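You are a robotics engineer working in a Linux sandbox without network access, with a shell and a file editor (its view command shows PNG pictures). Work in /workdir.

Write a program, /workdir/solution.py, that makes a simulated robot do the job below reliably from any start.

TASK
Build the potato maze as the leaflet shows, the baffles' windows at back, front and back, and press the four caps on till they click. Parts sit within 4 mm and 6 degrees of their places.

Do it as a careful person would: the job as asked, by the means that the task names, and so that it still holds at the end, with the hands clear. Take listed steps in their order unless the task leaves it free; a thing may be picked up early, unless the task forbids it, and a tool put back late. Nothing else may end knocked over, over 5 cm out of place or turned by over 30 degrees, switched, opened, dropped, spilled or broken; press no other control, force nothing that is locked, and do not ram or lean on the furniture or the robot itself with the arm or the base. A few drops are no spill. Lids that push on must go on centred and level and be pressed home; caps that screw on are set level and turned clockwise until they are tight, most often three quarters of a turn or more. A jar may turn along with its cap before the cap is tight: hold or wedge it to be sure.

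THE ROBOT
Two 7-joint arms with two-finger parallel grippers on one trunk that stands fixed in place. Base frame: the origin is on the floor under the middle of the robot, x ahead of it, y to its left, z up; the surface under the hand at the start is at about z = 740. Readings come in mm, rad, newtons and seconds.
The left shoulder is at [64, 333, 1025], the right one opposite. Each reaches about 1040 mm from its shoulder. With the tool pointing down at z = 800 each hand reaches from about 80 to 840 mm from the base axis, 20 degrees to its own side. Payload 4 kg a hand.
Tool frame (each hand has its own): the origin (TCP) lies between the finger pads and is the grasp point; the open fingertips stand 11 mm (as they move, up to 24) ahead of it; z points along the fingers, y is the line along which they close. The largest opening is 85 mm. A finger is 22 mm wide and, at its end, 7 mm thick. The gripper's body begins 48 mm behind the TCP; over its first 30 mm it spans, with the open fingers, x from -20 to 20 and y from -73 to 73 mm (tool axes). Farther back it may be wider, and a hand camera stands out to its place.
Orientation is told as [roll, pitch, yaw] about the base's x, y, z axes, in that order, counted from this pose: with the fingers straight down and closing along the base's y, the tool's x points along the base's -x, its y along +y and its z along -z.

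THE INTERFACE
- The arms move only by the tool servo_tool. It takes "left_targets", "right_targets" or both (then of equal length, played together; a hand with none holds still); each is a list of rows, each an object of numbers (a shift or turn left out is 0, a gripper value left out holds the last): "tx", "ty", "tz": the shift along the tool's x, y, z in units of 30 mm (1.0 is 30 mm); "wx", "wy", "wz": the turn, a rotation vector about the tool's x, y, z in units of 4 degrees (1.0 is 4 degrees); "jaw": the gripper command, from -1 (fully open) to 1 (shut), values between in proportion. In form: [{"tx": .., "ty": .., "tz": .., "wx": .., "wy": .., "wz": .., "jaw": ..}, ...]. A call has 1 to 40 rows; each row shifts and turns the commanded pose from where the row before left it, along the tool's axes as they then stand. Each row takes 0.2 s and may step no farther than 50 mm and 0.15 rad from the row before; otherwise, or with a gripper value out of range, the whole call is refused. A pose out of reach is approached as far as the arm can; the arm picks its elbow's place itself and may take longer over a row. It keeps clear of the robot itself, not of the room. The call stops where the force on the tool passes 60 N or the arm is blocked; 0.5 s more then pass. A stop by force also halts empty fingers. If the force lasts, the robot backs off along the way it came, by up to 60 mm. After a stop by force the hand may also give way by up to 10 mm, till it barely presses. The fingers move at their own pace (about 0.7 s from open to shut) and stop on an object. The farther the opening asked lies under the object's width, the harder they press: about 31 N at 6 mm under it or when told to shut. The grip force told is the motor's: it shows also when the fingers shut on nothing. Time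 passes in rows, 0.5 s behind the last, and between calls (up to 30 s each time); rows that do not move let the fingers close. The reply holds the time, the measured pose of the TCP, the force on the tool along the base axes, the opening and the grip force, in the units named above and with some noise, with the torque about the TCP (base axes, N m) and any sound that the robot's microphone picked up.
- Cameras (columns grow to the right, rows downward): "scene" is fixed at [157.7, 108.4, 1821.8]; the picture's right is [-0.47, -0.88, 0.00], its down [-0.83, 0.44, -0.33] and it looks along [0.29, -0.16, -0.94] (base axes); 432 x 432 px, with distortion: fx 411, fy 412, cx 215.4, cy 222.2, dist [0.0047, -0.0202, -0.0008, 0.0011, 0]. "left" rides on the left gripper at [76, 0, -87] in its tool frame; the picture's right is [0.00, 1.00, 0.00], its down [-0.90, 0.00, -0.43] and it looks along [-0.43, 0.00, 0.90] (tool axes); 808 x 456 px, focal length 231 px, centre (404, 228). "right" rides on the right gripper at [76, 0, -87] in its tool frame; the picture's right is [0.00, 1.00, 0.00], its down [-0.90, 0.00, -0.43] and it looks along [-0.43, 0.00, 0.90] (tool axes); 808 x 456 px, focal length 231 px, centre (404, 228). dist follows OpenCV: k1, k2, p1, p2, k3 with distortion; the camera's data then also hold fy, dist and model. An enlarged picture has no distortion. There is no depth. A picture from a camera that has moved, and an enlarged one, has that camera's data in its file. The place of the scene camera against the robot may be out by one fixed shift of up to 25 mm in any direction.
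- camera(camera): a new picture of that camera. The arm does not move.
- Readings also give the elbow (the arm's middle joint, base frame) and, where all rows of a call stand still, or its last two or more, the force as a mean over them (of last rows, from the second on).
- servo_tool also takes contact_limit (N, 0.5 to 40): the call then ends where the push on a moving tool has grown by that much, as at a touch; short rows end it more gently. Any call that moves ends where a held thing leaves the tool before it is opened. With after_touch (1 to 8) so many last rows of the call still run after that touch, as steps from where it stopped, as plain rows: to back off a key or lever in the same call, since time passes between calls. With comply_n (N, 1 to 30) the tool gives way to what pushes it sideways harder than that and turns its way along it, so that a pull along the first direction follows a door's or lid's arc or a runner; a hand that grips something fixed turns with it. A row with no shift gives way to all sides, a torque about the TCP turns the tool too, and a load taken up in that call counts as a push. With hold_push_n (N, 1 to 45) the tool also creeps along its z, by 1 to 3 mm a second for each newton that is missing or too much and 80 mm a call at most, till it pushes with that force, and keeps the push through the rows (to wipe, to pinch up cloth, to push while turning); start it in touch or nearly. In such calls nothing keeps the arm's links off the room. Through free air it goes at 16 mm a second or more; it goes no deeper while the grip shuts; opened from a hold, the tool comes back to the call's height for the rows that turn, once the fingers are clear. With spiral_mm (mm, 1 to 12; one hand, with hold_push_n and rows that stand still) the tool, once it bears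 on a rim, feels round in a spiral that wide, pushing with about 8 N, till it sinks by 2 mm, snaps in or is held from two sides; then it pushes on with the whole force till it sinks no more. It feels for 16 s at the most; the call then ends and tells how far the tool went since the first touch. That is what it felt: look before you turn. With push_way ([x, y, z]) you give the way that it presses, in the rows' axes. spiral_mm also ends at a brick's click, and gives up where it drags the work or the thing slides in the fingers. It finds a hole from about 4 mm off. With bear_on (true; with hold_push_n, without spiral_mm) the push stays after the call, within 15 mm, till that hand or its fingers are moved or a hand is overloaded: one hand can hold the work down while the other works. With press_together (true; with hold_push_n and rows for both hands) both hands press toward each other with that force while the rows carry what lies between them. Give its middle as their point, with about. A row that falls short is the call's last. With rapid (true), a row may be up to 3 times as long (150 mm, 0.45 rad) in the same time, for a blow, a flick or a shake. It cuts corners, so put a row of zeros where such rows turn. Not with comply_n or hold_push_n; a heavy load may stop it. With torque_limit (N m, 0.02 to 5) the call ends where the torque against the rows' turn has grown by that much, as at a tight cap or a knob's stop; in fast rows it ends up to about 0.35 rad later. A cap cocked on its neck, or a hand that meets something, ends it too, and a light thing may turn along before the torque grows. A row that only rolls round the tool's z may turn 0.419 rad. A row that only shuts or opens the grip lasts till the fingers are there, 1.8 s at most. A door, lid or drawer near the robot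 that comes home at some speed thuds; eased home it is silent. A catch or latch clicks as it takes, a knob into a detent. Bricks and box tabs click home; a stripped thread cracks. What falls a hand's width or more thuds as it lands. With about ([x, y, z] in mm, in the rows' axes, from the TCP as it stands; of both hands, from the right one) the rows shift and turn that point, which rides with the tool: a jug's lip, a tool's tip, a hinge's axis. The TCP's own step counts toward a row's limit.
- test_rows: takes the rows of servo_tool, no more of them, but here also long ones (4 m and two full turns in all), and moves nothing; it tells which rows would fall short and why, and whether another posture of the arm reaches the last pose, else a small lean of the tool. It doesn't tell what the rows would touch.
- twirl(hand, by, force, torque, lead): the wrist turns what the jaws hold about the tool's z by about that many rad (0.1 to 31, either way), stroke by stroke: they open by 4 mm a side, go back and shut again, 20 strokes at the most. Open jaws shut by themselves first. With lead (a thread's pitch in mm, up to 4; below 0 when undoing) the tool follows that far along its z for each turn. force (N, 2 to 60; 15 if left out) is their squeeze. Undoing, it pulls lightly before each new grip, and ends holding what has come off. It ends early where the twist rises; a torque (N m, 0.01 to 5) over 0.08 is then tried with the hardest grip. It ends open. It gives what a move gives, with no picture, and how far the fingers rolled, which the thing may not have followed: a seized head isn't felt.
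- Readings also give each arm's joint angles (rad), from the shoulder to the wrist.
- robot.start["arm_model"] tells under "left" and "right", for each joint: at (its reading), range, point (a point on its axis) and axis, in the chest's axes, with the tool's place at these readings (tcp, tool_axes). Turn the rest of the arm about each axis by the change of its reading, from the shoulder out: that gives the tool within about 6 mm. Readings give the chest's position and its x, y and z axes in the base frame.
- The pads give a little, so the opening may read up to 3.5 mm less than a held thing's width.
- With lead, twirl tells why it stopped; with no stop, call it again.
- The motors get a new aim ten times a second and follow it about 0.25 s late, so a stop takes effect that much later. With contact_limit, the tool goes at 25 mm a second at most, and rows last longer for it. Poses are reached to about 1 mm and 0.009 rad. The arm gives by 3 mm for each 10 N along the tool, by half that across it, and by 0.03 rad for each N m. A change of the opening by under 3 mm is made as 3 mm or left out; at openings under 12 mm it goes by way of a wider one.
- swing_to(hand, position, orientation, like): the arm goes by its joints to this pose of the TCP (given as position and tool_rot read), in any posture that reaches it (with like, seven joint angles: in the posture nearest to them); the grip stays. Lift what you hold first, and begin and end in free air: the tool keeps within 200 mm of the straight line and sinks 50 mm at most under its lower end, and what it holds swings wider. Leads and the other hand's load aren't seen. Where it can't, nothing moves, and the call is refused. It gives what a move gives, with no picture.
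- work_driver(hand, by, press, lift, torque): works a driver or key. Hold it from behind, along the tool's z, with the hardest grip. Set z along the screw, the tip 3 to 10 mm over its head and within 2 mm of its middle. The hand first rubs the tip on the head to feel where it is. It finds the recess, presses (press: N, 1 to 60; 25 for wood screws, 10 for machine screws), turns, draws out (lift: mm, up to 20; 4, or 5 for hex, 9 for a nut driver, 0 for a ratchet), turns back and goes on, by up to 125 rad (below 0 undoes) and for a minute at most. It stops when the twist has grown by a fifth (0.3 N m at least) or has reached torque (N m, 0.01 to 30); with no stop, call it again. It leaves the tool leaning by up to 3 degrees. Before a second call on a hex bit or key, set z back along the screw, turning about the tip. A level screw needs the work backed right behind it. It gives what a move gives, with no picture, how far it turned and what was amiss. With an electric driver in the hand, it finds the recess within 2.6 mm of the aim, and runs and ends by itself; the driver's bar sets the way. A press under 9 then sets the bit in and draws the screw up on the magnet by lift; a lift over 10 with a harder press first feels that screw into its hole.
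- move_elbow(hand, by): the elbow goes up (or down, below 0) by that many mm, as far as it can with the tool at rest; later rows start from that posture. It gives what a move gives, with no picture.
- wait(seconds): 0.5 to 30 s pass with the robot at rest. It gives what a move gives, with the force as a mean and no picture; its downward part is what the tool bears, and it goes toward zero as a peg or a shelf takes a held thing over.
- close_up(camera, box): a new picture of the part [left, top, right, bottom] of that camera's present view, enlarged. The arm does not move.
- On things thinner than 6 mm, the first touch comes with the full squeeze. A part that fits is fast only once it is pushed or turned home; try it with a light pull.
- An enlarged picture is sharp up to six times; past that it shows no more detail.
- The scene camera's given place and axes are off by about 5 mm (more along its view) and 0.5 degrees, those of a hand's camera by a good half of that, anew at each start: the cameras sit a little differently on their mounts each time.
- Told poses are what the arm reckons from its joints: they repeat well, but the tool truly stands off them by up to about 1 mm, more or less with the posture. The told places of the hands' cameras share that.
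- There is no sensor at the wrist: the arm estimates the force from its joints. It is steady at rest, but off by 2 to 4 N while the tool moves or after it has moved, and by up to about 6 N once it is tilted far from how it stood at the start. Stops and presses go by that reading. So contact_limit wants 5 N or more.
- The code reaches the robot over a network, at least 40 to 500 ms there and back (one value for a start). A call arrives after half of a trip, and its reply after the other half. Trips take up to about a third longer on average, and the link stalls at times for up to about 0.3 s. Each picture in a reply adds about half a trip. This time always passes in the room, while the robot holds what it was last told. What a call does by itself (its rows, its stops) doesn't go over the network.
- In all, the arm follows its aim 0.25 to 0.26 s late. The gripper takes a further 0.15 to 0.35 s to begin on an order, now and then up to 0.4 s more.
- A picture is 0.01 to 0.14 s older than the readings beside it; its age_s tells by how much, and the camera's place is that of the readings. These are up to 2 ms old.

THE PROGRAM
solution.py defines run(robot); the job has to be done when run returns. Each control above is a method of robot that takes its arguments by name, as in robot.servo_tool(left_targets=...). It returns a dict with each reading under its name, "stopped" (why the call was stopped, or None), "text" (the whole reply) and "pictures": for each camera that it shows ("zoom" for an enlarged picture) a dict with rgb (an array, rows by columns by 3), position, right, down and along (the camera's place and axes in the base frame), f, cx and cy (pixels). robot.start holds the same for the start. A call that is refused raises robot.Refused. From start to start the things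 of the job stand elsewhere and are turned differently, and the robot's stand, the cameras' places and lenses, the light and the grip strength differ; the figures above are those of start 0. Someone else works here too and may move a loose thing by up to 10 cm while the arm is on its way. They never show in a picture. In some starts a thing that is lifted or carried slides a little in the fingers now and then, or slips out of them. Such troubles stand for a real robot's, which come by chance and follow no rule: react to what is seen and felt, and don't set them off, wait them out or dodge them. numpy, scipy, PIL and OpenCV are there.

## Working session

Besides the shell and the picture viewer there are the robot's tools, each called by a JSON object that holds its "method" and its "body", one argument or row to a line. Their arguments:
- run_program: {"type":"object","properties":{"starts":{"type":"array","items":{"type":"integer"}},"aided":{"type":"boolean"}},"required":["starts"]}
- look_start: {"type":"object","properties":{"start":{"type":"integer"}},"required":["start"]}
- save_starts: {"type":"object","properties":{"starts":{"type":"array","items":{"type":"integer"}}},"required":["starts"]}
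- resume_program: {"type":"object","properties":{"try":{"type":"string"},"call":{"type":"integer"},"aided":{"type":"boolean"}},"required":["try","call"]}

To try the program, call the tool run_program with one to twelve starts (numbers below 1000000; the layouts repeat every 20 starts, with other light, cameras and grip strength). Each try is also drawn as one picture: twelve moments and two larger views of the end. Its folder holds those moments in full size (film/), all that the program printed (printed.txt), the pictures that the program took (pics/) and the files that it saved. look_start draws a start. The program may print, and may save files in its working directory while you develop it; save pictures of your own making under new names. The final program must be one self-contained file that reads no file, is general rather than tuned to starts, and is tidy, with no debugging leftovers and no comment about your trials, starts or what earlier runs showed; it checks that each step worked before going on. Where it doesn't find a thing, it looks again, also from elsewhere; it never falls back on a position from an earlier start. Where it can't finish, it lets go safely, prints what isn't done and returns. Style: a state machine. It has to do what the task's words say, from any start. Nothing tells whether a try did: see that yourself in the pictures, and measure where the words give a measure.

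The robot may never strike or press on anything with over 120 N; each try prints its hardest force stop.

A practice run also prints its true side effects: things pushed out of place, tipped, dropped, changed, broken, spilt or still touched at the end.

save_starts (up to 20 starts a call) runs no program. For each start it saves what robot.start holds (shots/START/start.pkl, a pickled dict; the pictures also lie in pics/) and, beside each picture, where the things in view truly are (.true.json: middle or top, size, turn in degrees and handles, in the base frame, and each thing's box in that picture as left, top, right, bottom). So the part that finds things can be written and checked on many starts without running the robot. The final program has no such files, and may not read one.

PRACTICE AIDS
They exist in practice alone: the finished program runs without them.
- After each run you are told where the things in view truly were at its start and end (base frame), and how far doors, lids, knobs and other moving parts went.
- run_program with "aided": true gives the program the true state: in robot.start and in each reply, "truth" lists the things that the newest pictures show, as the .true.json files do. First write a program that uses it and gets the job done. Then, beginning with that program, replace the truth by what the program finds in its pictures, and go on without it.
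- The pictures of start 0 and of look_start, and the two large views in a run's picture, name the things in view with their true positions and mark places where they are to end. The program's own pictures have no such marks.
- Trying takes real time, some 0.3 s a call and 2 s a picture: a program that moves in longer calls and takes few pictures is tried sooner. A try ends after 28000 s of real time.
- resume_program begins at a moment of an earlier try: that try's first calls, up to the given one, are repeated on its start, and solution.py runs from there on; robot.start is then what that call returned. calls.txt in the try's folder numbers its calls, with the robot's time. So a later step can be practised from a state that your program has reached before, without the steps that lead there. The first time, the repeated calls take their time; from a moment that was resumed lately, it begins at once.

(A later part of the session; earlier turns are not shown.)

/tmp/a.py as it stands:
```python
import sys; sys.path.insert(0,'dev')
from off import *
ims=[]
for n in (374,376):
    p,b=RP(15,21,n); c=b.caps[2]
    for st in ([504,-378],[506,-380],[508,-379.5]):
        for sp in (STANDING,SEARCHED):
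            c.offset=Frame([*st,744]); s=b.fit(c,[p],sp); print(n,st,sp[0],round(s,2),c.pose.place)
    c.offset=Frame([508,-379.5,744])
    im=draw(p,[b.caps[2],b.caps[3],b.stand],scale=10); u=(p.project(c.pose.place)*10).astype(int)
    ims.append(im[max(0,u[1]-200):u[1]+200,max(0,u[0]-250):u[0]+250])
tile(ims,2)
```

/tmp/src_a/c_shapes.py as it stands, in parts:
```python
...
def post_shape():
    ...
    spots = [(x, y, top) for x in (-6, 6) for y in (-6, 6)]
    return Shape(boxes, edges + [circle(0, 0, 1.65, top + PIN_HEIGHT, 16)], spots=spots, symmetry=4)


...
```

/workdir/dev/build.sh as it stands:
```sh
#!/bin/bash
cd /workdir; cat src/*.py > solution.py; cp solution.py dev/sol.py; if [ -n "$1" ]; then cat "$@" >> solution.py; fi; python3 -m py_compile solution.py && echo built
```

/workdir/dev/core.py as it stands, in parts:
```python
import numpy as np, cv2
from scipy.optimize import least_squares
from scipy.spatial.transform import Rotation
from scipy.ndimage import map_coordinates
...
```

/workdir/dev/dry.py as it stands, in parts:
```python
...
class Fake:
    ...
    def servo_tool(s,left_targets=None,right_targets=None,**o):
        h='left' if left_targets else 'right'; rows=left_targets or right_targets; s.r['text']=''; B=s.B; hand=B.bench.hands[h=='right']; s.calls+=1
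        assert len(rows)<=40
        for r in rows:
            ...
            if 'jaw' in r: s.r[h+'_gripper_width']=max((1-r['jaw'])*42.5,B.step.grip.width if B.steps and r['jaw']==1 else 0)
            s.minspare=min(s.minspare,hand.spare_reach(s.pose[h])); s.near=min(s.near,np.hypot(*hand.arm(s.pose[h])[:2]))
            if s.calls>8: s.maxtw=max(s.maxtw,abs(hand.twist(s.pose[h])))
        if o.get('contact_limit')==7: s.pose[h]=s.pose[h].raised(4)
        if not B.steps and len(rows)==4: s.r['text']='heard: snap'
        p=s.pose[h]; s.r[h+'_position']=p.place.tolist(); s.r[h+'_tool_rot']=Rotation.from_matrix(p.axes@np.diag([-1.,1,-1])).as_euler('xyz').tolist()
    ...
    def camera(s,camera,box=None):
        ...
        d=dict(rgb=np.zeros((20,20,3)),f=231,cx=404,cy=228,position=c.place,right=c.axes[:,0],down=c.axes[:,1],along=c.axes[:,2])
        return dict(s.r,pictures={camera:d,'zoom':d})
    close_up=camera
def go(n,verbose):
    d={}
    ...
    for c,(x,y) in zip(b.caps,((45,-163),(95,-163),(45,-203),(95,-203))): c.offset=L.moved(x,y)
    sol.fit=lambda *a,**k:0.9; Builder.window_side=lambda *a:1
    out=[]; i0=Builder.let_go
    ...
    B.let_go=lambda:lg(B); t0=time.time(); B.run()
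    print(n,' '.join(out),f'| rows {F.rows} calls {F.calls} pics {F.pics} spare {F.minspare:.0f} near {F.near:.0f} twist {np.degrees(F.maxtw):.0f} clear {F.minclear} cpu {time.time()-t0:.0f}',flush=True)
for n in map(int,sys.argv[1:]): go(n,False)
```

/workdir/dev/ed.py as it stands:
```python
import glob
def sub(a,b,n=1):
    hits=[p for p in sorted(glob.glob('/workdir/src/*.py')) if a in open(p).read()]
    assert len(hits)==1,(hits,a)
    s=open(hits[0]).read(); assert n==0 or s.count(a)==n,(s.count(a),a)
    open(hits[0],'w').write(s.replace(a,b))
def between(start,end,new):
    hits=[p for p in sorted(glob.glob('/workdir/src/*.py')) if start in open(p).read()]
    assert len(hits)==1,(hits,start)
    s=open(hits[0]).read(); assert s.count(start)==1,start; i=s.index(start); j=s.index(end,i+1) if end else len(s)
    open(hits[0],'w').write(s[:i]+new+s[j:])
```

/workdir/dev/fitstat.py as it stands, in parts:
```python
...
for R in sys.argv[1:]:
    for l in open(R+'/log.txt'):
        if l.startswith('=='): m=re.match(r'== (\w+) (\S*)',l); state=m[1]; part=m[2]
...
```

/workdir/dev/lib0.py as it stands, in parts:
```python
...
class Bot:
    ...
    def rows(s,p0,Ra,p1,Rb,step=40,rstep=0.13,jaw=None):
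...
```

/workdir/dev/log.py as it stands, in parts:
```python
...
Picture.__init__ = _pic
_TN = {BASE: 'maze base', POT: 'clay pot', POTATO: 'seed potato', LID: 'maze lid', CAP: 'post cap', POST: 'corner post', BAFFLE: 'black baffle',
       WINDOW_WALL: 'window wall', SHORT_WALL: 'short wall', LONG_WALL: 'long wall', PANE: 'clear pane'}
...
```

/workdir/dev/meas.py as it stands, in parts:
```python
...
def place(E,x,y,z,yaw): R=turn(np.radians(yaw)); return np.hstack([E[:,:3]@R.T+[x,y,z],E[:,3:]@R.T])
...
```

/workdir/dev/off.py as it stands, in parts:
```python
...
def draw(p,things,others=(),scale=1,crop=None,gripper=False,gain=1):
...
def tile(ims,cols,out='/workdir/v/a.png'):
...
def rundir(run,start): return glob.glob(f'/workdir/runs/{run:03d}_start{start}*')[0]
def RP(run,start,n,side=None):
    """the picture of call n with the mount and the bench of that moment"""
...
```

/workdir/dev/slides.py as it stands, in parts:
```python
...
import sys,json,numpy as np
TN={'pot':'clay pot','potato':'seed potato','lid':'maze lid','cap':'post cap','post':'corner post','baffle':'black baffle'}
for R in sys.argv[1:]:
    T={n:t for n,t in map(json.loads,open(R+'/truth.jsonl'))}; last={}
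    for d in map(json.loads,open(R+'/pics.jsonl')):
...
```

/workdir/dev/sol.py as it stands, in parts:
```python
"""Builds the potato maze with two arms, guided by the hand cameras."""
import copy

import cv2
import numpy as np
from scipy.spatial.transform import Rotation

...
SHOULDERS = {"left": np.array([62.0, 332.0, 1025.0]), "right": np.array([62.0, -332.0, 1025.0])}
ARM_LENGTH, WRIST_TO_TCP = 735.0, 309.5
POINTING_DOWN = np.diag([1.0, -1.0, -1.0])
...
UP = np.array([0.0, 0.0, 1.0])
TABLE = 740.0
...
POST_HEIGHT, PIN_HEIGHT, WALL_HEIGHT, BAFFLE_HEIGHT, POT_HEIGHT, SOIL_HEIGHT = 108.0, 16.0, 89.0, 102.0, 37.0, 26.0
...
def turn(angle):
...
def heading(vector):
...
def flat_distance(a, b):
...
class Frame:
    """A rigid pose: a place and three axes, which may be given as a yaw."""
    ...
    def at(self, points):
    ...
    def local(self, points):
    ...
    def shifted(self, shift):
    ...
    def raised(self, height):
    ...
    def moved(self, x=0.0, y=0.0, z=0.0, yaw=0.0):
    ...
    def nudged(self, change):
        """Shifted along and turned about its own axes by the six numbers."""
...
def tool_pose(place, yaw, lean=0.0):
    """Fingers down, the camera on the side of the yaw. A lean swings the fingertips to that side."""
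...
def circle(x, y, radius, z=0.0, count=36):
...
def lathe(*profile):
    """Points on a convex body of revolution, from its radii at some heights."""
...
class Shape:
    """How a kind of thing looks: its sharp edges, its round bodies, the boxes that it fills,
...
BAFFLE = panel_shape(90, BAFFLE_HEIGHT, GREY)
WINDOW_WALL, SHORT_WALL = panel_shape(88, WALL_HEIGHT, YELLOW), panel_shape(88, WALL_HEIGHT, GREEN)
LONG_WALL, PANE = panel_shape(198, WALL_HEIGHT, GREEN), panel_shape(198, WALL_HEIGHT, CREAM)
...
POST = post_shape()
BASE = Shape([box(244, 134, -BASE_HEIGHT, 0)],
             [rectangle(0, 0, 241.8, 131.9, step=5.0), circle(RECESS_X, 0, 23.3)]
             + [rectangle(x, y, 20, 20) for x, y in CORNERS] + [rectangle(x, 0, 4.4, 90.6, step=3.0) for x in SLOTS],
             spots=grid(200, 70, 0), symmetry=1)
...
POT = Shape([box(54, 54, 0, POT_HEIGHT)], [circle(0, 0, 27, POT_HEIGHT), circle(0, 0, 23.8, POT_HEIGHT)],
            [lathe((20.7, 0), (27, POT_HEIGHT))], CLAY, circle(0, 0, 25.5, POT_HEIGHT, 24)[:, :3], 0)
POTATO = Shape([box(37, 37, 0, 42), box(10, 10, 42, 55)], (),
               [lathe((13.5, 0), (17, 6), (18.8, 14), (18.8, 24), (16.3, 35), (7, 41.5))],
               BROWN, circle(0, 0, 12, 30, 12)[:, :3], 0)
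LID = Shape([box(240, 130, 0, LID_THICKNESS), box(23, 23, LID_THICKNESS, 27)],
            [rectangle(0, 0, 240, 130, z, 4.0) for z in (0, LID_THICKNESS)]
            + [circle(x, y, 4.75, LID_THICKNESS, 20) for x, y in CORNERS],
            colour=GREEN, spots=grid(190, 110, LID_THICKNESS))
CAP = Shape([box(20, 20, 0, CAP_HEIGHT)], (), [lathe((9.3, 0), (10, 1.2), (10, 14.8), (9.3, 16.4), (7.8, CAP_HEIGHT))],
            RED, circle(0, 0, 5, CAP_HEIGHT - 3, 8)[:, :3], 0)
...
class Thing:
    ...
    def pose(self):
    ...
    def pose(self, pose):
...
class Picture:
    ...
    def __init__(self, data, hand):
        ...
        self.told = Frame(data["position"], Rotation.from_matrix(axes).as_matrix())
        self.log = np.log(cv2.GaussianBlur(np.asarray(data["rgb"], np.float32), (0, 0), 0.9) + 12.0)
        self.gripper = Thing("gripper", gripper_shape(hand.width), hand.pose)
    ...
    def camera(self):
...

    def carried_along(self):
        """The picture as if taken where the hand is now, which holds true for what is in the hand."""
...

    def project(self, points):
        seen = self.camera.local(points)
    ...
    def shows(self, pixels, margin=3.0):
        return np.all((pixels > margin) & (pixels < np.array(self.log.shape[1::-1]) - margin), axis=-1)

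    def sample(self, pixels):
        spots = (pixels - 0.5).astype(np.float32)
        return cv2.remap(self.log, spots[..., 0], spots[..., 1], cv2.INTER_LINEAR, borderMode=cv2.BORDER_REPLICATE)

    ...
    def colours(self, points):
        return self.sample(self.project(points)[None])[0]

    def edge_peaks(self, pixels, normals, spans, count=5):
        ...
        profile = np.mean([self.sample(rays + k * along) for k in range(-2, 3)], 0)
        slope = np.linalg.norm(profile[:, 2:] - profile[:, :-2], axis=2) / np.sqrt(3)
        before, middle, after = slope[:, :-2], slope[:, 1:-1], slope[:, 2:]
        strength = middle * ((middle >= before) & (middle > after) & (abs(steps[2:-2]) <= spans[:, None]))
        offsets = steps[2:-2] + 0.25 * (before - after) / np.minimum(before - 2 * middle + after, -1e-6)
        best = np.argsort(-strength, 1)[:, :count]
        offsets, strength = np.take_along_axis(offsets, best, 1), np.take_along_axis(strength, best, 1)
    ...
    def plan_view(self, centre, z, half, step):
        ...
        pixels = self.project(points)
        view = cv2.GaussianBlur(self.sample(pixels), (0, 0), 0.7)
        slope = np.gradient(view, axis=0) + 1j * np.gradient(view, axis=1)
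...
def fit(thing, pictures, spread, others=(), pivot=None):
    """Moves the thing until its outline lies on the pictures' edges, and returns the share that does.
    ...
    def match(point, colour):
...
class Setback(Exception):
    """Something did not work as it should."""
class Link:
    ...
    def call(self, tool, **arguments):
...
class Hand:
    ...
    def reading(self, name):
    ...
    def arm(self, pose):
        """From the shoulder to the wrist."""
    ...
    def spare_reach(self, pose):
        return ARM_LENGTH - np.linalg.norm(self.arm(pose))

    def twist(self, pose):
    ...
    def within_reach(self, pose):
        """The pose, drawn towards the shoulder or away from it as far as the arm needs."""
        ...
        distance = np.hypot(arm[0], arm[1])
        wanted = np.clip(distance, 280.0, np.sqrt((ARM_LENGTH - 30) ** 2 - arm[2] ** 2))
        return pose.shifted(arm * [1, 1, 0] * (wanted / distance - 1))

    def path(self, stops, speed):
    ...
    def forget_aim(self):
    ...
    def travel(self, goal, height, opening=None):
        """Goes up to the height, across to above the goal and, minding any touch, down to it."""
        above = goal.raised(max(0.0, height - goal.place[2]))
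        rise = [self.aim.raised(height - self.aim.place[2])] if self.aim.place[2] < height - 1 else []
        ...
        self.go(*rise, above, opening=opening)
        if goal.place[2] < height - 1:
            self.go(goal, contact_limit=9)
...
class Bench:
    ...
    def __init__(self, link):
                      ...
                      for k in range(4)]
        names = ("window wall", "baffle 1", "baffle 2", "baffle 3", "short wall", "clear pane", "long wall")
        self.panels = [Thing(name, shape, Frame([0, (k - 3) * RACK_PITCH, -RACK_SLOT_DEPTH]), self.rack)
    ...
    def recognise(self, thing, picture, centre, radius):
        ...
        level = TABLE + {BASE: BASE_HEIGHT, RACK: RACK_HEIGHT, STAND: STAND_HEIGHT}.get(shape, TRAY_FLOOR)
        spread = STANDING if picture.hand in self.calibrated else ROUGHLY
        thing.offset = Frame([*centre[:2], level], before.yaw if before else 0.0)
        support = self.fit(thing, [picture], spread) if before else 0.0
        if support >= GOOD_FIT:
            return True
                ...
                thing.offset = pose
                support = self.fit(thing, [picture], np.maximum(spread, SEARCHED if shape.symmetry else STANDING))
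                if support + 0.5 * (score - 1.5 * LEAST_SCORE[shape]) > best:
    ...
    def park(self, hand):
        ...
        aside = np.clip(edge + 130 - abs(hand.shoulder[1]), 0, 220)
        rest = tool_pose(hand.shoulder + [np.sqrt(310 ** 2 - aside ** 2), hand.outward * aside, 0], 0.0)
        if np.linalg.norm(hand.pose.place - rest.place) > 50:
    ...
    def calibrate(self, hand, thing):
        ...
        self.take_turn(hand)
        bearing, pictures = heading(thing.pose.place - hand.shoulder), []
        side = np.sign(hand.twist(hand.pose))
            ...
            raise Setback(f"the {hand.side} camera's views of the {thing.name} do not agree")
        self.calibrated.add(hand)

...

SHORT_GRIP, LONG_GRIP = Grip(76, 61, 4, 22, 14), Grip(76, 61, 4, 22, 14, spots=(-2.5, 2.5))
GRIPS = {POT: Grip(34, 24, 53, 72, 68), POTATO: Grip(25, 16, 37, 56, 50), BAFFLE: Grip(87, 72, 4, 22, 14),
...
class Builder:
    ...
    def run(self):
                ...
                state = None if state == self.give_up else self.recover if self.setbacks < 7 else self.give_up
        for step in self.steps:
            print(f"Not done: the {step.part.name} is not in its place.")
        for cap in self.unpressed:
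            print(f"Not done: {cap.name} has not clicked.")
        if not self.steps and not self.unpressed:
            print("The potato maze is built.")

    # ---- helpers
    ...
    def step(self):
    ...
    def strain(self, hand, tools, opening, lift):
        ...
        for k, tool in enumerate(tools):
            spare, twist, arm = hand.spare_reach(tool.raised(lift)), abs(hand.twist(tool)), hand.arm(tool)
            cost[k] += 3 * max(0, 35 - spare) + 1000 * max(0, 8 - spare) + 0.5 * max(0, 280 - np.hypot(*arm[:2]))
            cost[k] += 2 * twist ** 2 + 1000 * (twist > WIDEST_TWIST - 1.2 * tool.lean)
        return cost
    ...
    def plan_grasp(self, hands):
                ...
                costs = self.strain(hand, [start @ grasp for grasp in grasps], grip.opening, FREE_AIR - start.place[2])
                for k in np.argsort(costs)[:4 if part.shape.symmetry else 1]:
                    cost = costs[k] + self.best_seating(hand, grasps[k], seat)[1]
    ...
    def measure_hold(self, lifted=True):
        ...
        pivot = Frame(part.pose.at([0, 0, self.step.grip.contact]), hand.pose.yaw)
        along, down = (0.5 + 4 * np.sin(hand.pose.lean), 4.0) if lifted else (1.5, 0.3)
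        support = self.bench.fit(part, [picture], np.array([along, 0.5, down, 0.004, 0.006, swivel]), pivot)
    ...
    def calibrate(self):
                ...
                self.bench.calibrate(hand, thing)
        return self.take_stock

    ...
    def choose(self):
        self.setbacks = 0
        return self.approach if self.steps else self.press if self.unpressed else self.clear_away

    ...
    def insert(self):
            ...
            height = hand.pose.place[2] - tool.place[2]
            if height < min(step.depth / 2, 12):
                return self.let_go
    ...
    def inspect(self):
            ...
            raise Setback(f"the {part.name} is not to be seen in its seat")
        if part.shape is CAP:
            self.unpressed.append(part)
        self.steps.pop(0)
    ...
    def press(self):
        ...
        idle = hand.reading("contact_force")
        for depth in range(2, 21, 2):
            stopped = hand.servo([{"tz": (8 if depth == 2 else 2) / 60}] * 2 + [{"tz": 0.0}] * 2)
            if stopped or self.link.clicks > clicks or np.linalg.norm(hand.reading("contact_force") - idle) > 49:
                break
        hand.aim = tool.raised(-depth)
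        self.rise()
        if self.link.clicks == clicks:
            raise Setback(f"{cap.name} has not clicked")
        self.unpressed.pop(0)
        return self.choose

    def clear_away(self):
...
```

View /workdir/v/a.png

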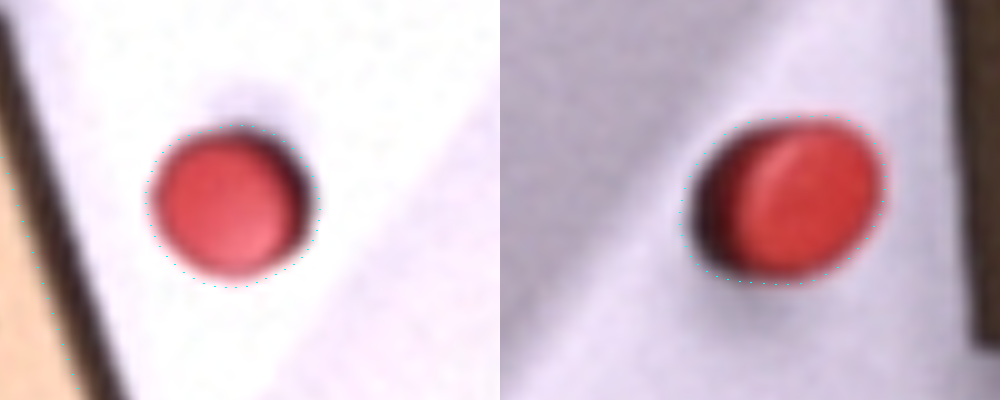

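```bash
cd /workdir && cp -r src old/src_015 && cat > /tmp/e.py <<'E'
import sys; sys.path.insert(0,'dev')
from ed import *
sub("import copy\n\n","")
between("    def carried_along(self):","    def project(self, points):","")
sub("self.log = np.log(cv2.GaussianBlur(np.asarray(data[\"rgb\"], np.float32), (0, 0), 0.9) + 12.0)","self.light = cv2.GaussianBlur(np.asarray(data[\"rgb\"], np.float32), (0, 0), 0.9) + 12.0")
sub("np.array(self.log.shape[1::-1])","np.array(self.light.shape[1::-1])")
sub("cv2.remap(self.log, spots","cv2.remap(self.light, spots")
sub("return self.sample(self.project(points)[None])[0]","return np.log(self.sample(self.project(points)[None])[0])")
sub("view = cv2.GaussianBlur(self.sample(pixels), (0, 0), 0.7)","view = cv2.GaussianBlur(np.log(self.sample(pixels)), (0, 0), 0.7)")
sub("""        slope = np.linalg.norm(profile[:, 2:] - profile[:, :-2], axis=2) / np.sqrt(3)
        before, middle, after = slope[:, :-2], slope[:, 1:-1], slope[:, 2:]
        strength = middle * ((middle >= before) & (middle > after) & (abs(steps[2:-2]) <= spans[:, None]))
""","""        slope = np.linalg.norm(profile[:, 2:] - profile[:, :-2], axis=2)
        contrast = np.linalg.norm(np.log(profile[:, 3:-1] / profile[:, 1:-3]), axis=2) / np.sqrt(3)
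        before, middle, after = slope[:, :-2], slope[:, 1:-1], slope[:, 2:]
        strength = contrast * ((middle >= before) & (middle > after) & (abs(steps[2:-2]) <= spans[:, None]))
""")
E
python3 /tmp/e.py && cp dev/sol.py /tmp/sol_old.py && dev/build.sh && cat > dev/refit.py <<'E'
"""refit things in logged pictures; support and error against the truth"""
import sys,json,collections; sys.path.insert(0,'dev')
from off import *
TN = {BASE: 'maze base', POT: 'clay pot', POTATO: 'seed potato', LID: 'maze lid', CAP: 'post cap', POST: 'corner post', BAFFLE: 'black baffle', WINDOW_WALL: 'window wall', SHORT_WALL: 'short wall', LONG_WALL: 'long wall', PANE: 'clear pane'}
D=collections.defaultdict(list)
for run,start in [(15,21),(15,22),(15,26),(15,28)]:
    R=rundir(run,start); T={n:t for n,t in map(json.loads,open(R+'/truth.jsonl'))}
    want=collections.defaultdict(list)
    import re
    for l in open(R+'/log.txt'):
        if l.startswith('=='): state=l.split()[1]
        m=re.match(r'    fit (.*?) \[(\d+)\] s(\d\.\d)',l)
        if m and m[3]!='5.0' and state in('approach','take','align','inspect','press','take_stock','recover') and m[1] not in want[int(m[2])]: want[int(m[2])].append(m[1])
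    for n,names in want.items():
        p,b=RP(run,start,n)
        for name in names:
            t=[t for t in b.kit if t.name==name][0]
            if t.holder in b.hands or t.offset is None: continue
            s=b.fit(t,[p],Builder.play(t)); c=t.pose.at((t.shape.low+t.shape.high)/2)
            tr=[x['centre'] for x in T.get(n,[]) if x['name']==TN.get(t.shape)]
            e=min([flat_distance(c,x) for x in tr]+[99])
            D[re.sub(r' \d','',name),p.focal>300].append((s,e))
for k in sorted(D):
    v=np.array(D[k]); e=v[:,1]; e=e[e<15]
    print(*k,len(v),'sup',np.round(np.percentile(v[:,0],[10,50]),2),'err',np.round([np.sqrt((e**2).mean()),e.max()],2) if len(e) else '')
E
python3 /tmp/a.py; time python3 dev/refit.py > /tmp/new.txt; cp dev/sol.py /tmp/sol_new.py; cp /tmp/sol_old.py dev/sol.py; python3 dev/refit.py > /tmp/old.txt; cp /tmp/sol_new.py dev/sol.py; paste -d'|' /tmp/old.txt /tmp/new.txt
```

```text
built
374 [504, -378] 1.5 0.19 [ 504.38 -378.41  744.  ]
374 [504, -378] 5.0 0.66 [ 507.74 -379.16  744.  ]
374 [506, -380] 1.5 0.66 [ 506.55 -379.84  744.  ]
374 [506, -380] 5.0 0.69 [ 506.81 -379.61  744.  ]
374 [508, -379.5] 1.5 0.62 [ 508.62 -379.69  744.  ]
374 [508, -379.5] 5.0 0.64 [ 508.83 -379.79  744.  ]
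376 [504, -378] 1.5 0.37 [ 503.77 -378.11  744.  ]
376 [504, -378] 5.0 0.69 [ 507.37 -379.56  744.  ]
376 [506, -380] 1.5 0.66 [ 507.18 -379.63  744.02]
376 [506, -380] 5.0 0.69 [ 507.44 -379.68  744.  ]
376 [508, -379.5] 1.5 0.69 [ 507.54 -379.67  743.99]
376 [508, -379.5] 5.0 0.69 [ 507.47 -379.69  743.99]
baffle True 36 sup [0.72 0.88] err [0.85 1.73]|baffle True 36 sup [0.84 0.91] err [0.8  1.47]
base False 4 sup [0.81 0.83] err [0.8  1.07]|base False 4 sup [0.84 0.85] err [0.84 1.2 ]
base True 141 sup [0.78 0.87] err [0.89 2.  ]|base True 141 sup [0.8  0.88] err [0.88 2.03]
cap False 10 sup [0.   0.01] err |cap False 10 sup [0.   0.01] err 
cap True 52 sup [0.92 0.98] err [0.86 1.27]|cap True 52 sup [0.92 0.97] err [0.83 1.14]
clear pane False 2 sup [0.76 0.78] err [0.38 0.5 ]|clear pane False 2 sup [0.76 0.78] err [0.37 0.43]
clear pane True 9 sup [0.46 0.82] err [1.41 3.09]|clear pane True 9 sup [0.57 0.82] err [0.97 1.42]
lid False 2 sup [0.92 0.95] err [1.  1.4]|lid False 2 sup [0.95 0.96] err [0.96 1.36]
lid True 7 sup [0.96 0.98] err [0.5  0.58]|lid True 7 sup [0.88 0.94] err [0.48 0.65]
long wall False 1 sup [0.93 0.93] err [0.98 0.98]|long wall False 1 sup [0.94 0.94] err [0.97 0.97]
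long wall True 11 sup [0.94 0.98] err [1.01 1.46]|long wall True 11 sup [0.96 0.98] err [1.   1.38]
post True 127 sup [0.74 0.89] err [1.07 2.78]|post True 127 sup [0.81 0.9 ] err [1.06 2.57]
post stand True 16 sup [0.84 0.87] err |post stand True 16 sup [0.83 0.88] err 
pot True 12 sup [0.9  0.92] err [0.87 1.5 ]|pot True 12 sup [0.87 0.92] err [0.88 1.53]
potato True 12 sup [0.64 0.67] err [1.25 2.24]|potato True 12 sup [0.65 0.68] err [1.23 2.06]
rack True 28 sup [0.8  0.95] err |rack True 28 sup [0.96 0.99] err 
short wall True 12 sup [0.81 0.95] err [0.99 1.85]|short wall True 12 sup [0.92 0.95] err [1.03 1.8 ]
window wall True 12 sup [0.94 0.97] err [0.72 1.34]|window wall True 12 sup [0.94 0.97] err [0.72 1.35]
real	0m27.428s
user	0m27.643s
sys	0m0.528s
```

```bash
cd /workdir && cat > /tmp/a.py <<'E'
import sys; sys.path.insert(0,'dev')
from off import *
import re,json
# posts under the lid
ims=[]
POST.bodies=[lathe((3.5, POST_HEIGHT), (3.5, POST_HEIGHT+11), (1.65, POST_HEIGHT+PIN_HEIGHT))]
for run,start in [(15,21),(15,22),(15,26),(15,24)]:
    R=rundir(run,start); T={n:t for n,t in map(json.loads,open(R+'/truth.jsonl'))}
    for l in open(R+'/log.txt'):
        if l.startswith('=='): state=l.split()[1:3]
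        m=re.match(r'    fit (post \d) \[(\d+)\] s0.3 -> (\S+)',l)
        if m and state==['align','cap']:
            n=int(m[2]); out=[]
            for bodies in ([],POST.bodies):
                keep=POST.bodies; POST.bodies=bodies
                p,b=RP(run,start,n); t=[t for t in b.kit if t.name==m[1]][0]; b.fit(b.base,[p],STANDING); top0=t.pose.at([0,0,118])
                s=b.fit(t,[p],IN_SOCKET); POST.bodies=keep
                out.append((round(s,2),np.round((t.pose.at([0,0,118])-top0)[:2],1)))
            print(start,n,m[3],out)
            im=draw(p,[t],b.things,scale=2); u=(p.project(t.pose.at([0,0,115]))*2).astype(int)
            ims.append(im[max(0,u[1]-110):u[1]+110,max(0,u[0]-110):u[0]+110])
tile(ims,6)
E
python3 /tmp/a.py
```

```text
21 334 1.00 [(1.0, array([0.8, 0.5])), (0.96, array([0.8, 0.4]))]
21 355 0.91 [(0.91, array([ 1.2, -0.8])), (0.75, array([ 0.1, -0.5]))]
21 409 0.99 [(0.99, array([ 0., -0.])), (0.89, array([-0. , -0.1]))]
21 430 1.00 [(1.0, array([ 0. , -0.8])), (0.94, array([ 0. , -0.1]))]
22 372 1.00 [(1.0, array([-1.2,  0.6])), (0.98, array([-1.2,  0.7]))]
22 393 0.87 [(0.87, array([-0.1, -0.1])), (0.86, array([-0. , -0.1]))]
22 414 0.91 [(0.91, array([-0.9, -0.6])), (0.89, array([-0.2, -0.8]))]
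22 435 0.99 [(0.99, array([0.2, 0.2])), (0.98, array([0.1, 0.1]))]
26 332 0.65 [(0.64, array([0.8, 0.7])), (0.9, array([-0.9, -1.3]))]
26 353 0.96 [(0.95, array([-0.5, -0.9])), (0.96, array([-0.7, -0.8]))]
26 374 0.85 [(0.85, array([ 0.5, -1. ])), (0.82, array([ 0.4, -1.1]))]
26 395 1.00 [(1.0, array([-1.1, -0.1])), (0.98, array([-1.1, -0.1]))]
26 416 0.71 [(0.75, array([0.3, 0.1])), (0.8, array([ 0.2, -0.1]))]
24 338 0.99 [(0.99, array([-1.5,  0.3])), (0.99, array([-1.6,  0.2]))]
24 360 1.00 [(1.0, array([0.6, 0.3])), (0.97, array([0.6, 0.3]))]
24 381 1.00 [(1.0, array([ 0.2, -0.2])), (0.99, array([ 0.1, -0.2]))]
24 403 0.98 [(0.98, array([0., 0.])), (0.93, array([ 0., -0.]))]
```

View /workdir/v/a.png

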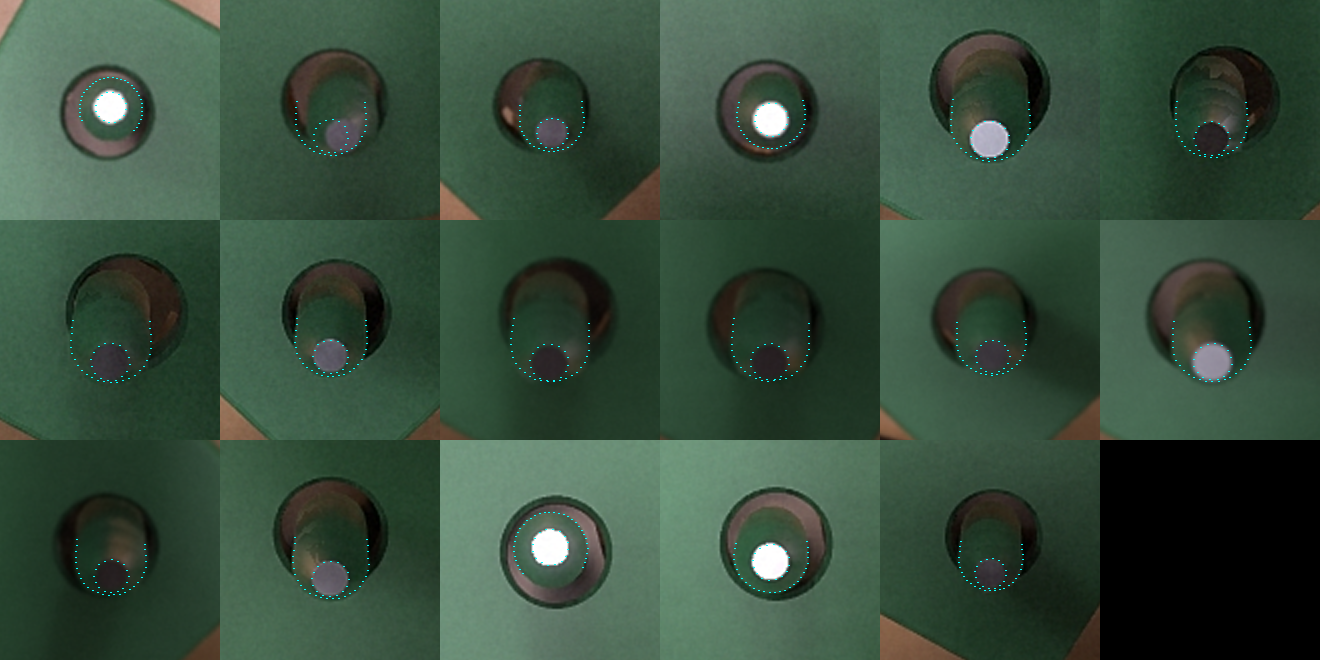

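```bash
cd /workdir && sed -i 's/circle(0, 0, 1.65, top + PIN_HEIGHT, 16)\], spots=spots/circle(0, 0, 1.65, top + PIN_HEIGHT, 48)], spots=spots/' src/c_shapes.py && dev/build.sh && python3 /tmp/a.py
```

```text
built
21 334 1.00 [(1.0, array([0.8, 0.5])), (0.98, array([0.8, 0.5]))]
21 355 0.91 [(0.93, array([ 1.3, -0.7])), (0.92, array([ 1.3, -0.7]))]
21 409 0.99 [(0.99, array([ 0., -0.])), (0.97, array([ 0., -0.]))]
21 430 1.00 [(1.0, array([ 0. , -0.1])), (0.97, array([ 0. , -0.1]))]
22 372 1.00 [(1.0, array([-1.2,  0.7])), (0.99, array([-1.2,  0.7]))]
22 393 0.87 [(0.92, array([-0. , -0.1])), (0.9, array([-0. , -0.1]))]
22 414 0.91 [(0.91, array([-0.9, -0.6])), (0.9, array([-0.3, -0.7]))]
22 435 0.99 [(0.99, array([0.2, 0.1])), (0.99, array([0.2, 0.1]))]
26 332 0.65 [(0.62, array([1. , 0.8])), (0.92, array([-0.9, -1.4]))]
26 353 0.96 [(0.95, array([-0.7, -0.9])), (0.95, array([-0.7, -0.9]))]
26 374 0.85 [(0.85, array([ 0.5, -1. ])), (0.85, array([ 0.5, -1. ]))]
26 395 1.00 [(1.0, array([-0.1,  0. ])), (0.98, array([-0.1,  0. ]))]
26 416 0.71 [(0.82, array([0.2, 0. ])), (0.84, array([ 0.1, -0. ]))]
24 338 0.99 [(0.99, array([-1.5,  0.3])), (0.99, array([-1.5,  0.3]))]
24 360 1.00 [(1.0, array([0.6, 0.3])), (0.98, array([0.6, 0.3]))]
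24 381 1.00 [(1.0, array([ 0.1, -0.1])), (0.99, array([ 0.1, -0.1]))]
24 403 0.98 [(0.98, array([0., 0.])), (0.97, array([ 0., -0.]))]
```

```bash
cd /workdir && cat > /tmp/e.py <<'E'
import sys; sys.path.insert(0,'dev')
from ed import *
sub("""    return Shape(boxes, edges + [circle(0, 0, 1.65, top + PIN_HEIGHT, 48)], spots=spots, symmetry=4)""",
"""    pin = lathe((3.5, top), (3.5, top + 11), (1.65, top + PIN_HEIGHT))
    return Shape(boxes, edges + [circle(0, 0, 1.65, top + PIN_HEIGHT, 48)], [pin], spots=spots, symmetry=4)""")
# A
sub("ARM_LENGTH, WRIST_TO_TCP = 735.0, 309.5","UPPER_ARM, FOREARM, WRIST_TO_TCP = 421.0, 314.0, 309.5")
sub("""        return ARM_LENGTH - np.linalg.norm(self.arm(pose))
""","""        return UPPER_ARM + FOREARM - np.linalg.norm(self.arm(pose))

    def spare_bend(self, pose):
        \"\"\"How far the wrist is from where the upper arm stands upright and the shoulder may spin round.\"\"\"
        return np.linalg.norm(self.arm(pose) - UPPER_ARM * UP) - FOREARM
""")
sub("""        wanted = np.clip(distance, 280.0, np.sqrt((ARM_LENGTH - 30) ** 2 - arm[2] ** 2))
        return pose.shifted(arm * [1, 1, 0] * (wanted / distance - 1))
""","""        nearest = np.sqrt(max(280.0 ** 2, (FOREARM + 65) ** 2 - (UPPER_ARM - arm[2]) ** 2))
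        wanted = np.clip(distance, nearest, np.sqrt((UPPER_ARM + FOREARM - 30) ** 2 - arm[2] ** 2))
        return pose.shifted(arm * [1, 1, 0] * (wanted / distance - 1))

    def raise_elbow(self):
        \"\"\"Brings the elbow back up if it has sagged to one side.\"\"\"
        elbow = self.reading("elbow") - self.shoulder
        if abs((elbow @ turn(heading(self.arm(self.pose))))[1]) > 110:
            self.link.call("move_elbow", hand=self.side, by=200)
            self.forget_aim()
""")
between("""        above = goal.raised(max(0.0, height - goal.place[2]))""","""        if goal.place[2] < height - 1:""","""        if self.aim.place[2] < height - 1:
            self.go(self.aim.raised(height - self.aim.place[2]))
        self.raise_elbow()
        self.go(goal.raised(max(0.0, height - goal.place[2])), opening=opening)
""")
sub("""        rest = tool_pose(hand.shoulder + [np.sqrt(310 ** 2 - aside ** 2), hand.outward * aside, 0], 0.0)""",
"""        rest = tool_pose(hand.shoulder + [np.sqrt(355 ** 2 - aside ** 2), hand.outward * aside, -60], 0.0)""")
sub("""            spare, twist, arm = hand.spare_reach(tool.raised(lift)), abs(hand.twist(tool)), hand.arm(tool)
            cost[k] += 3 * max(0, 35 - spare) + 1000 * max(0, 8 - spare) + 0.5 * max(0, 280 - np.hypot(*arm[:2]))
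""","""            spare, bend, twist = hand.spare_reach(tool.raised(lift)), hand.spare_bend(tool.raised(lift)), abs(hand.twist(tool))
            cost[k] += 3 * max(0, 35 - spare) + 1000 * max(0, 8 - spare) + 0.8 * max(0, 50 - bend)
""")
# B
sub("from scipy.spatial.transform import Rotation","from scipy.optimize import least_squares\nfrom scipy.spatial.transform import Rotation")
sub("""        spread = STANDING if picture.hand in self.calibrated else ROUGHLY
""","""        sure = picture.hand in self.calibrated
        spread = STANDING if sure else ROUGHLY
""")
sub("""        support = self.fit(thing, [picture], spread) if before else 0.0
""","""        support = self.fit(thing, [picture], spread) if before and sure else 0.0
""")
sub("np.maximum(spread, SEARCHED if shape.symmetry else STANDING))","np.maximum(spread, SEARCHED))")
between("""        bearing, pictures = heading(thing.pose.place - hand.shoulder), []""","""        self.calibrated.add(hand)""","""        bearing, pictures, sightings = heading(thing.pose.place - hand.shoulder), [], []
        side, level = np.sign(hand.twist(hand.pose)), thing.pose.place[2]
        for twist, height, back, aside in ((2.0, 200, 50, 40), (0.9, 260, 50, -70), (-0.3, 185, 60, 0), (-1.4, 220, 50, 70)):
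            pose = tool_pose([*thing.pose.place[:2], TABLE + height], bearing + side * twist).moved(-back, aside)
            hand.travel(hand.within_reach(pose), self.safe_height(hand))
            picture = hand.look(thing.corners, margin=15)
            if self.recognise(thing, picture, thing.pose.place, 40) and self.fit(thing, [picture], ROUGHLY) > FAIR_FIT:
                pictures.append(picture)
                sightings.append(picture.camera.local(thing.pose.place))

        def misfit(values):
            places = [picture.told.nudged(values[2:] * MOUNTING).at(seen) for picture, seen in zip(pictures, sightings)]
            return np.r_[np.ravel(np.subtract(places, [*values[:2], level])), values[2:]]

        if len(pictures) > 2:
            values = least_squares(misfit, np.r_[thing.pose.place[:2], np.zeros(6)]).x
            thing.pose, hand.mount = Frame([*values[:2], level], thing.pose.yaw), values[2:] * MOUNTING
            self.fit(thing, pictures, np.r_[1.5, 1.5, 0.0, 0.0, 0.0, 0.01, MOUNTING / 1.5])
        if len(pictures) < 3 or self.fit(thing, pictures, np.r_[1.0, 1.0, 0.0, 0.0, 0.0, 0.005, MOUNTING / 3]) < GOOD_FIT:
            hand.mount, thing.offset = np.zeros(6), None
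            raise Setback(f"the {hand.side} camera's views of the {thing.name} do not agree")
""")
# C
sub("""        for depth in range(2, 21, 2):
            stopped = hand.servo([{"tz": (8 if depth == 2 else 2) / 60}] * 2 + [{"tz": 0.0}] * 2)
            if stopped or self.link.clicks > clicks or np.linalg.norm(hand.reading("contact_force") - idle) > 49:
                break
        hand.aim = tool.raised(-depth)
        self.rise()
        if self.link.clicks == clicks:
            raise Setback(f"{cap.name} has not clicked")
        self.unpressed.pop(0)
        return self.choose
""","""        for depth in range(3, 64, 3):
            stopped = hand.servo([{"tz": (9 if depth == 3 else 3) / 60}] * 2 + [{"tz": 0.0}] * 2)
            if stopped or self.link.clicks > clicks or np.linalg.norm(hand.reading("contact_force") - idle) > 48:
                break
        hand.aim = tool.raised(-depth)
        hand.move([tool.raised(6)], 40)
        self.rise()
        self.unpressed.pop(0)
        if self.link.clicks == clicks:
            self.unpressed.append(cap)
            raise Setback(f"{cap.name} has not clicked")
        return self.choose
""")
sub("""        if part.shape is CAP:
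            self.unpressed.append(part)""","""        if part.shape is CAP and self.link.clicks == self.clicks:
            self.unpressed.append(part)""")
sub("""        self.setbacks = 0
        return self.approach if""","""        self.setbacks, self.clicks = 0, self.link.clicks
        return self.approach if""")
# D
sub("if height < min(step.depth / 2, 12):","if height < min(step.depth / 2, 30):")
sub("spots=(-2.5, 2.5))","spots=(-6.0, -2.5, 2.5, 6.0))")
sub("for k in np.argsort(costs)[:4 if part.shape.symmetry else 1]:","for k in np.argsort(costs)[:8 if part.shape.symmetry else 1]:")
sub("if lifted else (1.5, 0.3)","if lifted else (self.play(part)[0], 0.3)")
sub("""        for step in self.steps:
            print(f"Not done: the {step.part.name} is not in its place.")
        for cap in self.unpressed:
            print(f"Not done: {cap.name} has not clicked.")
        if not self.steps and not self.unpressed:
            print("The potato maze is built.")
""","""        undone = [f"fit {step.part.name}" for step in self.steps] + [f"press {cap.name}" for cap in self.unpressed]
        print(f"Not done: {', '.join(undone)}." if undone else "The potato maze is built.")
""")
E
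python3 /tmp/e.py && dev/build.sh && python3 dev/refit.py | grep -E 'post|cap' && cat > /tmp/a.py <<'E'
import sys; sys.path.insert(0,'dev')
from off import *
import re,json,glob
# calibration, offline, from the logged views
for R in sorted(glob.glob('runs/015_*')+glob.glob('runs/014_*')):
    run,start=int(R[5:8]),int(R.split('start')[1]); T={n:t for n,t in map(json.loads,open(R+'/truth.jsonl'))}; seen=set()
    for l in open(R+'/log.txt'):
        m=re.match(r'    fit (\w+) \[(\d+, \d+, \d+, \d+)\] s3.0',l)
        if not m or m[1] in seen: continue
        seen.add(m[1]); ns=eval(m[2]); p,b=RP(run,start,ns[0]); hand=p.hand; thing=getattr(b,m[1]); pics=[RP(run,start,n)[0] for n in ns]
        for q in pics: q.hand=hand
        it=iter(pics); hand.travel=lambda *a:None; hand.look=lambda *a,**k:next(it); b.take_turn=lambda h:None
        t0=time.time()
        try: b.calibrate(hand,thing); ok=b.fit(thing,pics,np.r_[.01,.01,0,0,0,0.0001])
        except Setback as e: print(start,e); continue
        tr=[x for x in T[ns[0]] if x['name']=='maze '+m[1]][0]
        print(start,m[1],round(ok,2),(thing.pose.place-tr['centre'])[:2],hand.mount*[1,1,1,1e3,1e3,1e3],round(time.time()-t0))
E
python3 /tmp/a.py
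```

```text
built
cap False 10 sup [0.   0.01] err 
cap True 52 sup [0.92 0.97] err [0.83 1.14]
post True 127 sup [0.78 0.88] err [1.03 2.33]
post stand True 16 sup [0.8  0.88] err 
20 base 0.92 [-0.18 -0.5 ] [-1.87 -1.45 -3.31  1.66  2.62 -0.19] 3
20 lid 0.94 [-0.03 -0.75] [-0.66 -1.69  2.49  0.82 -5.09  2.82] 2
27 base 0.95 [-0.06  0.42] [ 0.4  -0.74  1.26  2.85  0.04  0.72] 3
27 lid 0.95 [0.78 1.19] [-2.69 -2.26  7.87 -0.55 -1.49  0.1 ] 2
34 base 0.94 [0.07 0.3 ] [ 0.54 -0.32 -5.63  1.32 -2.26  0.4 ] 3
34 lid 0.95 [ 0.36 -0.28] [ 0.9   0.7   0.   -3.66  1.68 -2.14] 2
38 base 0.96 [-0.45  1.03] [0.55 0.47 0.22 0.3  0.23 3.88] 3
38 lid 0.95 [-0.66 -0.27] [-1.19 -1.55  4.9  -1.54  4.27  4.4 ] 2
20 base 0.92 [-0.17 -0.52] [-1.9  -1.54 -3.39  1.31  2.54  0.91] 4
20 lid 0.94 [ 0.05 -0.67] [-0.61 -1.53  2.53  0.82 -5.7   3.4 ] 2
21 base 0.92 [-0.17 -0.26] [-0.67 -0.36 -1.7   1.73  1.36 -1.65] 4
21 lid 0.93 [0.15 1.04] [-1.11  2.37 -2.75 -2.73  2.   -1.78] 2
22 base 0.94 [0.37 0.16] [ 0.47  1.03 -1.05 -0.07  2.2   3.13] 4
22 lid 0.96 [-0.01 -0.84] [ 1.05  0.02 -0.62 -2.13  4.8  -1.47] 2
23 base 0.95 [0.03 0.31] [-3.25  0.49 -5.21  0.66 -4.42 -0.19] 4
23 lid 0.96 [ 1.5 -0.6] [ 0.24 -1.67  3.15  5.09 -1.49 -4.78] 2
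24 base 0.96 [-0.38  0.45] [-0.06 -1.42 -5.76  2.4  -1.21  1.65] 3
24 lid 0.97 [ 1.05 -0.29] [ 1.84 -1.8   6.31  1.55  3.58 -4.21] 2
25 base 0.95 [-0.64 -0.37] [-1.97  4.86  1.17 -5.18  1.48 -2.68] 3
26 base 0.95 [-0.5   0.33] [-0.79 -0.47  5.02 -0.41 -2.14  1.14] 3
26 lid 0.93 [0.18 0.05] [-0.48 -0.41  1.68 -0.31  0.74  0.76] 2
28 base 0.95 [-0.37 -0.2 ] [ 1.23 -3.27  7.61  1.99  3.84 -0.2 ] 3
28 lid 0.96 [1.07 0.51] [ 1.17  2.26  6.53 -2.35 -2.74  2.32] 2
```

```bash
cd /workdir && python3 - <<'E'
s=open('dev/dry.py').read()
s=s.replace("s.near=min(s.near,np.hypot(*hand.arm(s.pose[h])[:2]))","s.near=min(s.near,hand.spare_bend(s.pose[h]) if s.calls>1 else 999); s.apart=min(getattr(s,'apart',999),flat_distance(s.pose['left'].place,s.pose['right'].place) if s.calls>2 else 999)")
s=s.replace("near {F.near:.0f}","bend {F.near:.0f} apart {F.apart:.0f}")
s=s.replace("    close_up=camera","    close_up=camera\n    def move_elbow(s,**k): return dict(s.r)")
s=s.replace("sol.fit=lambda *a,**k:0.9;","sol.fit=lambda *a,**k:0.9; Bench.recognise=lambda *a:True; sol.least_squares=lambda f,x:type('R',(),{'x':x});")
s=s.replace("if not B.steps and len(rows)==4: s.r['text']='heard: snap'","if not B.steps and len(rows)==4 and 'wx' not in rows[0]: s.r['text']='heard: snap'")
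s=s.replace("        return dict(s.r,pictures","        s.r['text']=''\n        return dict(s.r,pictures")
open('dev/dry.py','w').write(s)
E
(python3 dev/dry.py 0 1 2 3 4 5 6 7 8 9 > /tmp/d0.txt 2>&1 &  python3 dev/dry.py 10 11 12 13 14 15 16 17 18 19 > /tmp/d1.txt 2>&1; wait); cat /tmp/d0.txt /tmp/d1.txt | grep -v 'is built' | sed -E 's#/-?[0-9]+##g' | cut -c1-260
```

```text
0 poR0 poR0 baL0 baL0 baL0 poR0 poR0 poR0 poR0 wiL0 shL0 loL0 clL0 liR0 caR0 caR0 caR0 caR0 | rows 1751 calls 296 pics 120 spare 30 bend 12 apart 375 twist 119 clear (np.float64(4.0), 'baffle 1') cpu 9
1 poR12 poR12 baL0 baL0 baL0 poL22 poR12 poR0 poR22 wiL0 shL0 loL0 clL0 liR12 caR22 caR0 caR0 caR12 | rows 1847 calls 298 pics 120 spare 29 bend 45 apart 379 twist 104 clear (np.float64(4.0), 'baffle 1') cpu 11
2 poR0 poR0 baL0 baL0 baL0 poR0 poR0 poR0 poR0 wiL0 shL0 loL0 clL0 liR0 caR0 caR0 caR0 caR0 | rows 1728 calls 298 pics 120 spare 30 bend 18 apart 403 twist 117 clear (np.float64(4.0), 'baffle 1') cpu 10
3 poR0 poR0 baL0 baL0 baL0 poR0 poR0 poR0 poR0 wiL0 shL0 loL0 clL0 liR0 caR0 caR0 caR0 caR0 | rows 1761 calls 297 pics 120 spare 42 bend 23 apart 410 twist 121 clear (np.float64(4.0), 'baffle 1') cpu 10
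4 poR0 poR0 baL0 baL0 baL0 poR0 poL12 poR12 poR0 wiL0 shL0 loL0 clL0 liR0 caR0 caR22 caR12 caR0 | rows 1829 calls 298 pics 120 spare 28 bend 41 apart 303 twist 118 clear (np.float64(4.0), 'baffle 1') cpu 9
5 poR0 poR0 baL0 baL0 baL0 poR0 poR0 poR0 poR0 wiL0 shL0 loL0 clL0 liR0 caR0 caR0 caR0 caR0 | rows 1732 calls 297 pics 120 spare 39 bend -2 apart 401 twist 118 clear (np.float64(4.0), 'baffle 1') cpu 10
6 poR0 poR0 baL0 baL0 baL0 poR0 poR0 poR0 poR0 wiL0 shL0 loL0 clL0 liR0 caR0 caR0 caR0 caR0 | rows 1761 calls 296 pics 120 spare 78 bend -3 apart 425 twist 118 clear (np.float64(4.1), 'baffle 1') cpu 10
7 poR0 poR0 baL0 baL0 baL0 poR0 poR12 poR0 poR0 wiL0 shL0 loL0 clL0 liR0 caR0 caR0 caR0 caR0 | rows 1823 calls 298 pics 120 spare 50 bend 7 apart 411 twist 118 clear (np.float64(4.0), 'baffle 1') cpu 9
8 poR0 poR0 baL0 baL0 baL0 poR0 poR12 poR0 poR0 wiL0 shL0 loL0 clL0 liR0 caR0 caR12 caR0 caR0 | rows 1769 calls 298 pics 120 spare 35 bend 23 apart 385 twist 118 clear (np.float64(4.0), 'baffle 1') cpu 9
9 poL0 poL0 baL0 baL0 baL0 poL0 poR0 poR0 poR12 wiL0 shL0 loL0 clL0 liR0 caL0 caR0 caR0 caL0 | rows 1762 calls 298 pics 120 spare 30 bend 8 apart 162 twist 130 clear (np.float64(4.0), 'baffle 1') cpu 9
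10 poR0 poL0 baL0 baL0 baL0 poR0 poR0 poR0 poR0 wiR12 shL0 loL0 clL0 liR0 caR0 caR0 caR0 caR0 | rows 1750 calls 297 pics 120 spare 30 bend -6 apart 227 twist 128 clear (np.float64(4.0), 'baffle 1') cpu 9
11 poR0 poR0 baL0 baL0 baL0 poR0 poR0 poR0 poR0 wiL0 shL0 loL0 clL0 liR0 caR0 caR0 caR0 caR0 | rows 1907 calls 298 pics 120 spare 27 bend 31 apart 451 twist 119 clear (np.float64(4.0), 'baffle 1') cpu 11
12 poR0 poR0 baL0 baL0 baL0 poR0 poR0 poR12 poR0 wiL0 shL0 loL0 clL0 liR0 caR0 caR0 caR0 caR0 | rows 1752 calls 297 pics 120 spare 30 bend 40 apart 361 twist 99 clear (np.float64(4.0), 'baffle 1') cpu 11
13 poR0 poR0 baL0 baL0 baL0 poR0 poR12 poR12 poR0 wiL0 shL0 loL0 clL0 liR0 caR0 caR12 caR0 caR0 | rows 1834 calls 296 pics 120 spare 30 bend 12 apart 385 twist 118 clear (np.float64(4.0), 'baffle 1') cpu 9
14 poL0 poL0 baL0 baL0 baL0 poL0 poR0 poR22 poL22 wiL0 shL0 loL0 clL0 liR22 caL0 caR0 caL0 caL0 | rows 1876 calls 298 pics 120 spare 30 bend 44 apart 161 twist 118 clear (np.float64(4.0), 'baffle 1') cpu 9
15 poR0 poR0 baL0 baL0 baL0 poR0 poR0 poR0 poR0 wiL0 shL0 loL0 clL0 liR0 caR0 caR0 caR0 caR0 | rows 1763 calls 298 pics 120 spare 30 bend 26 apart 378 twist 118 clear (np.float64(4.0), 'baffle 1') cpu 11
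16 poR0 poR0 baL0 baL0 baL0 poR0 poR0 poR12 poR0 wiL0 shL0 loL0 clL0 liR0 caR0 caR0 caR0 caR0 | rows 1758 calls 297 pics 120 spare 29 bend 50 apart 435 twist 114 clear (np.float64(4.0), 'baffle 1') cpu 13
17 poL0 poL0 baL0 baL0 baL0 poL0 poR0 poR0 poR22 wiL0 shL0 loL0 clL0 liR0 caL12 caR0 caR0 caR12 | rows 1792 calls 300 pics 120 spare 31 bend 26 apart 204 twist 117 clear (np.float64(4.0), 'baffle 1') cpu 9
18 poR0 poL0 baL0 baL0 baL0 poR0 poL0 poL12 poR0 wiL0 shL0 loL0 clL0 liR0 caR0 caL12 caL0 caR0 | rows 1887 calls 300 pics 120 spare 38 bend 5 apart 158 twist 119 clear (np.float64(4.0), 'baffle 1') cpu 12
19 poR0 poR0 baL0 baL0 baL0 poR0 poR0 poR0 poR12 wiL0 shL0 loL0 clL0 liR0 caR0 caR0 caR0 caR0 | rows 1763 calls 296 pics 120 spare 26 bend 38 apart 394 twist 118 clear (np.float64(4.0), 'baffle 1') cpu 10
```

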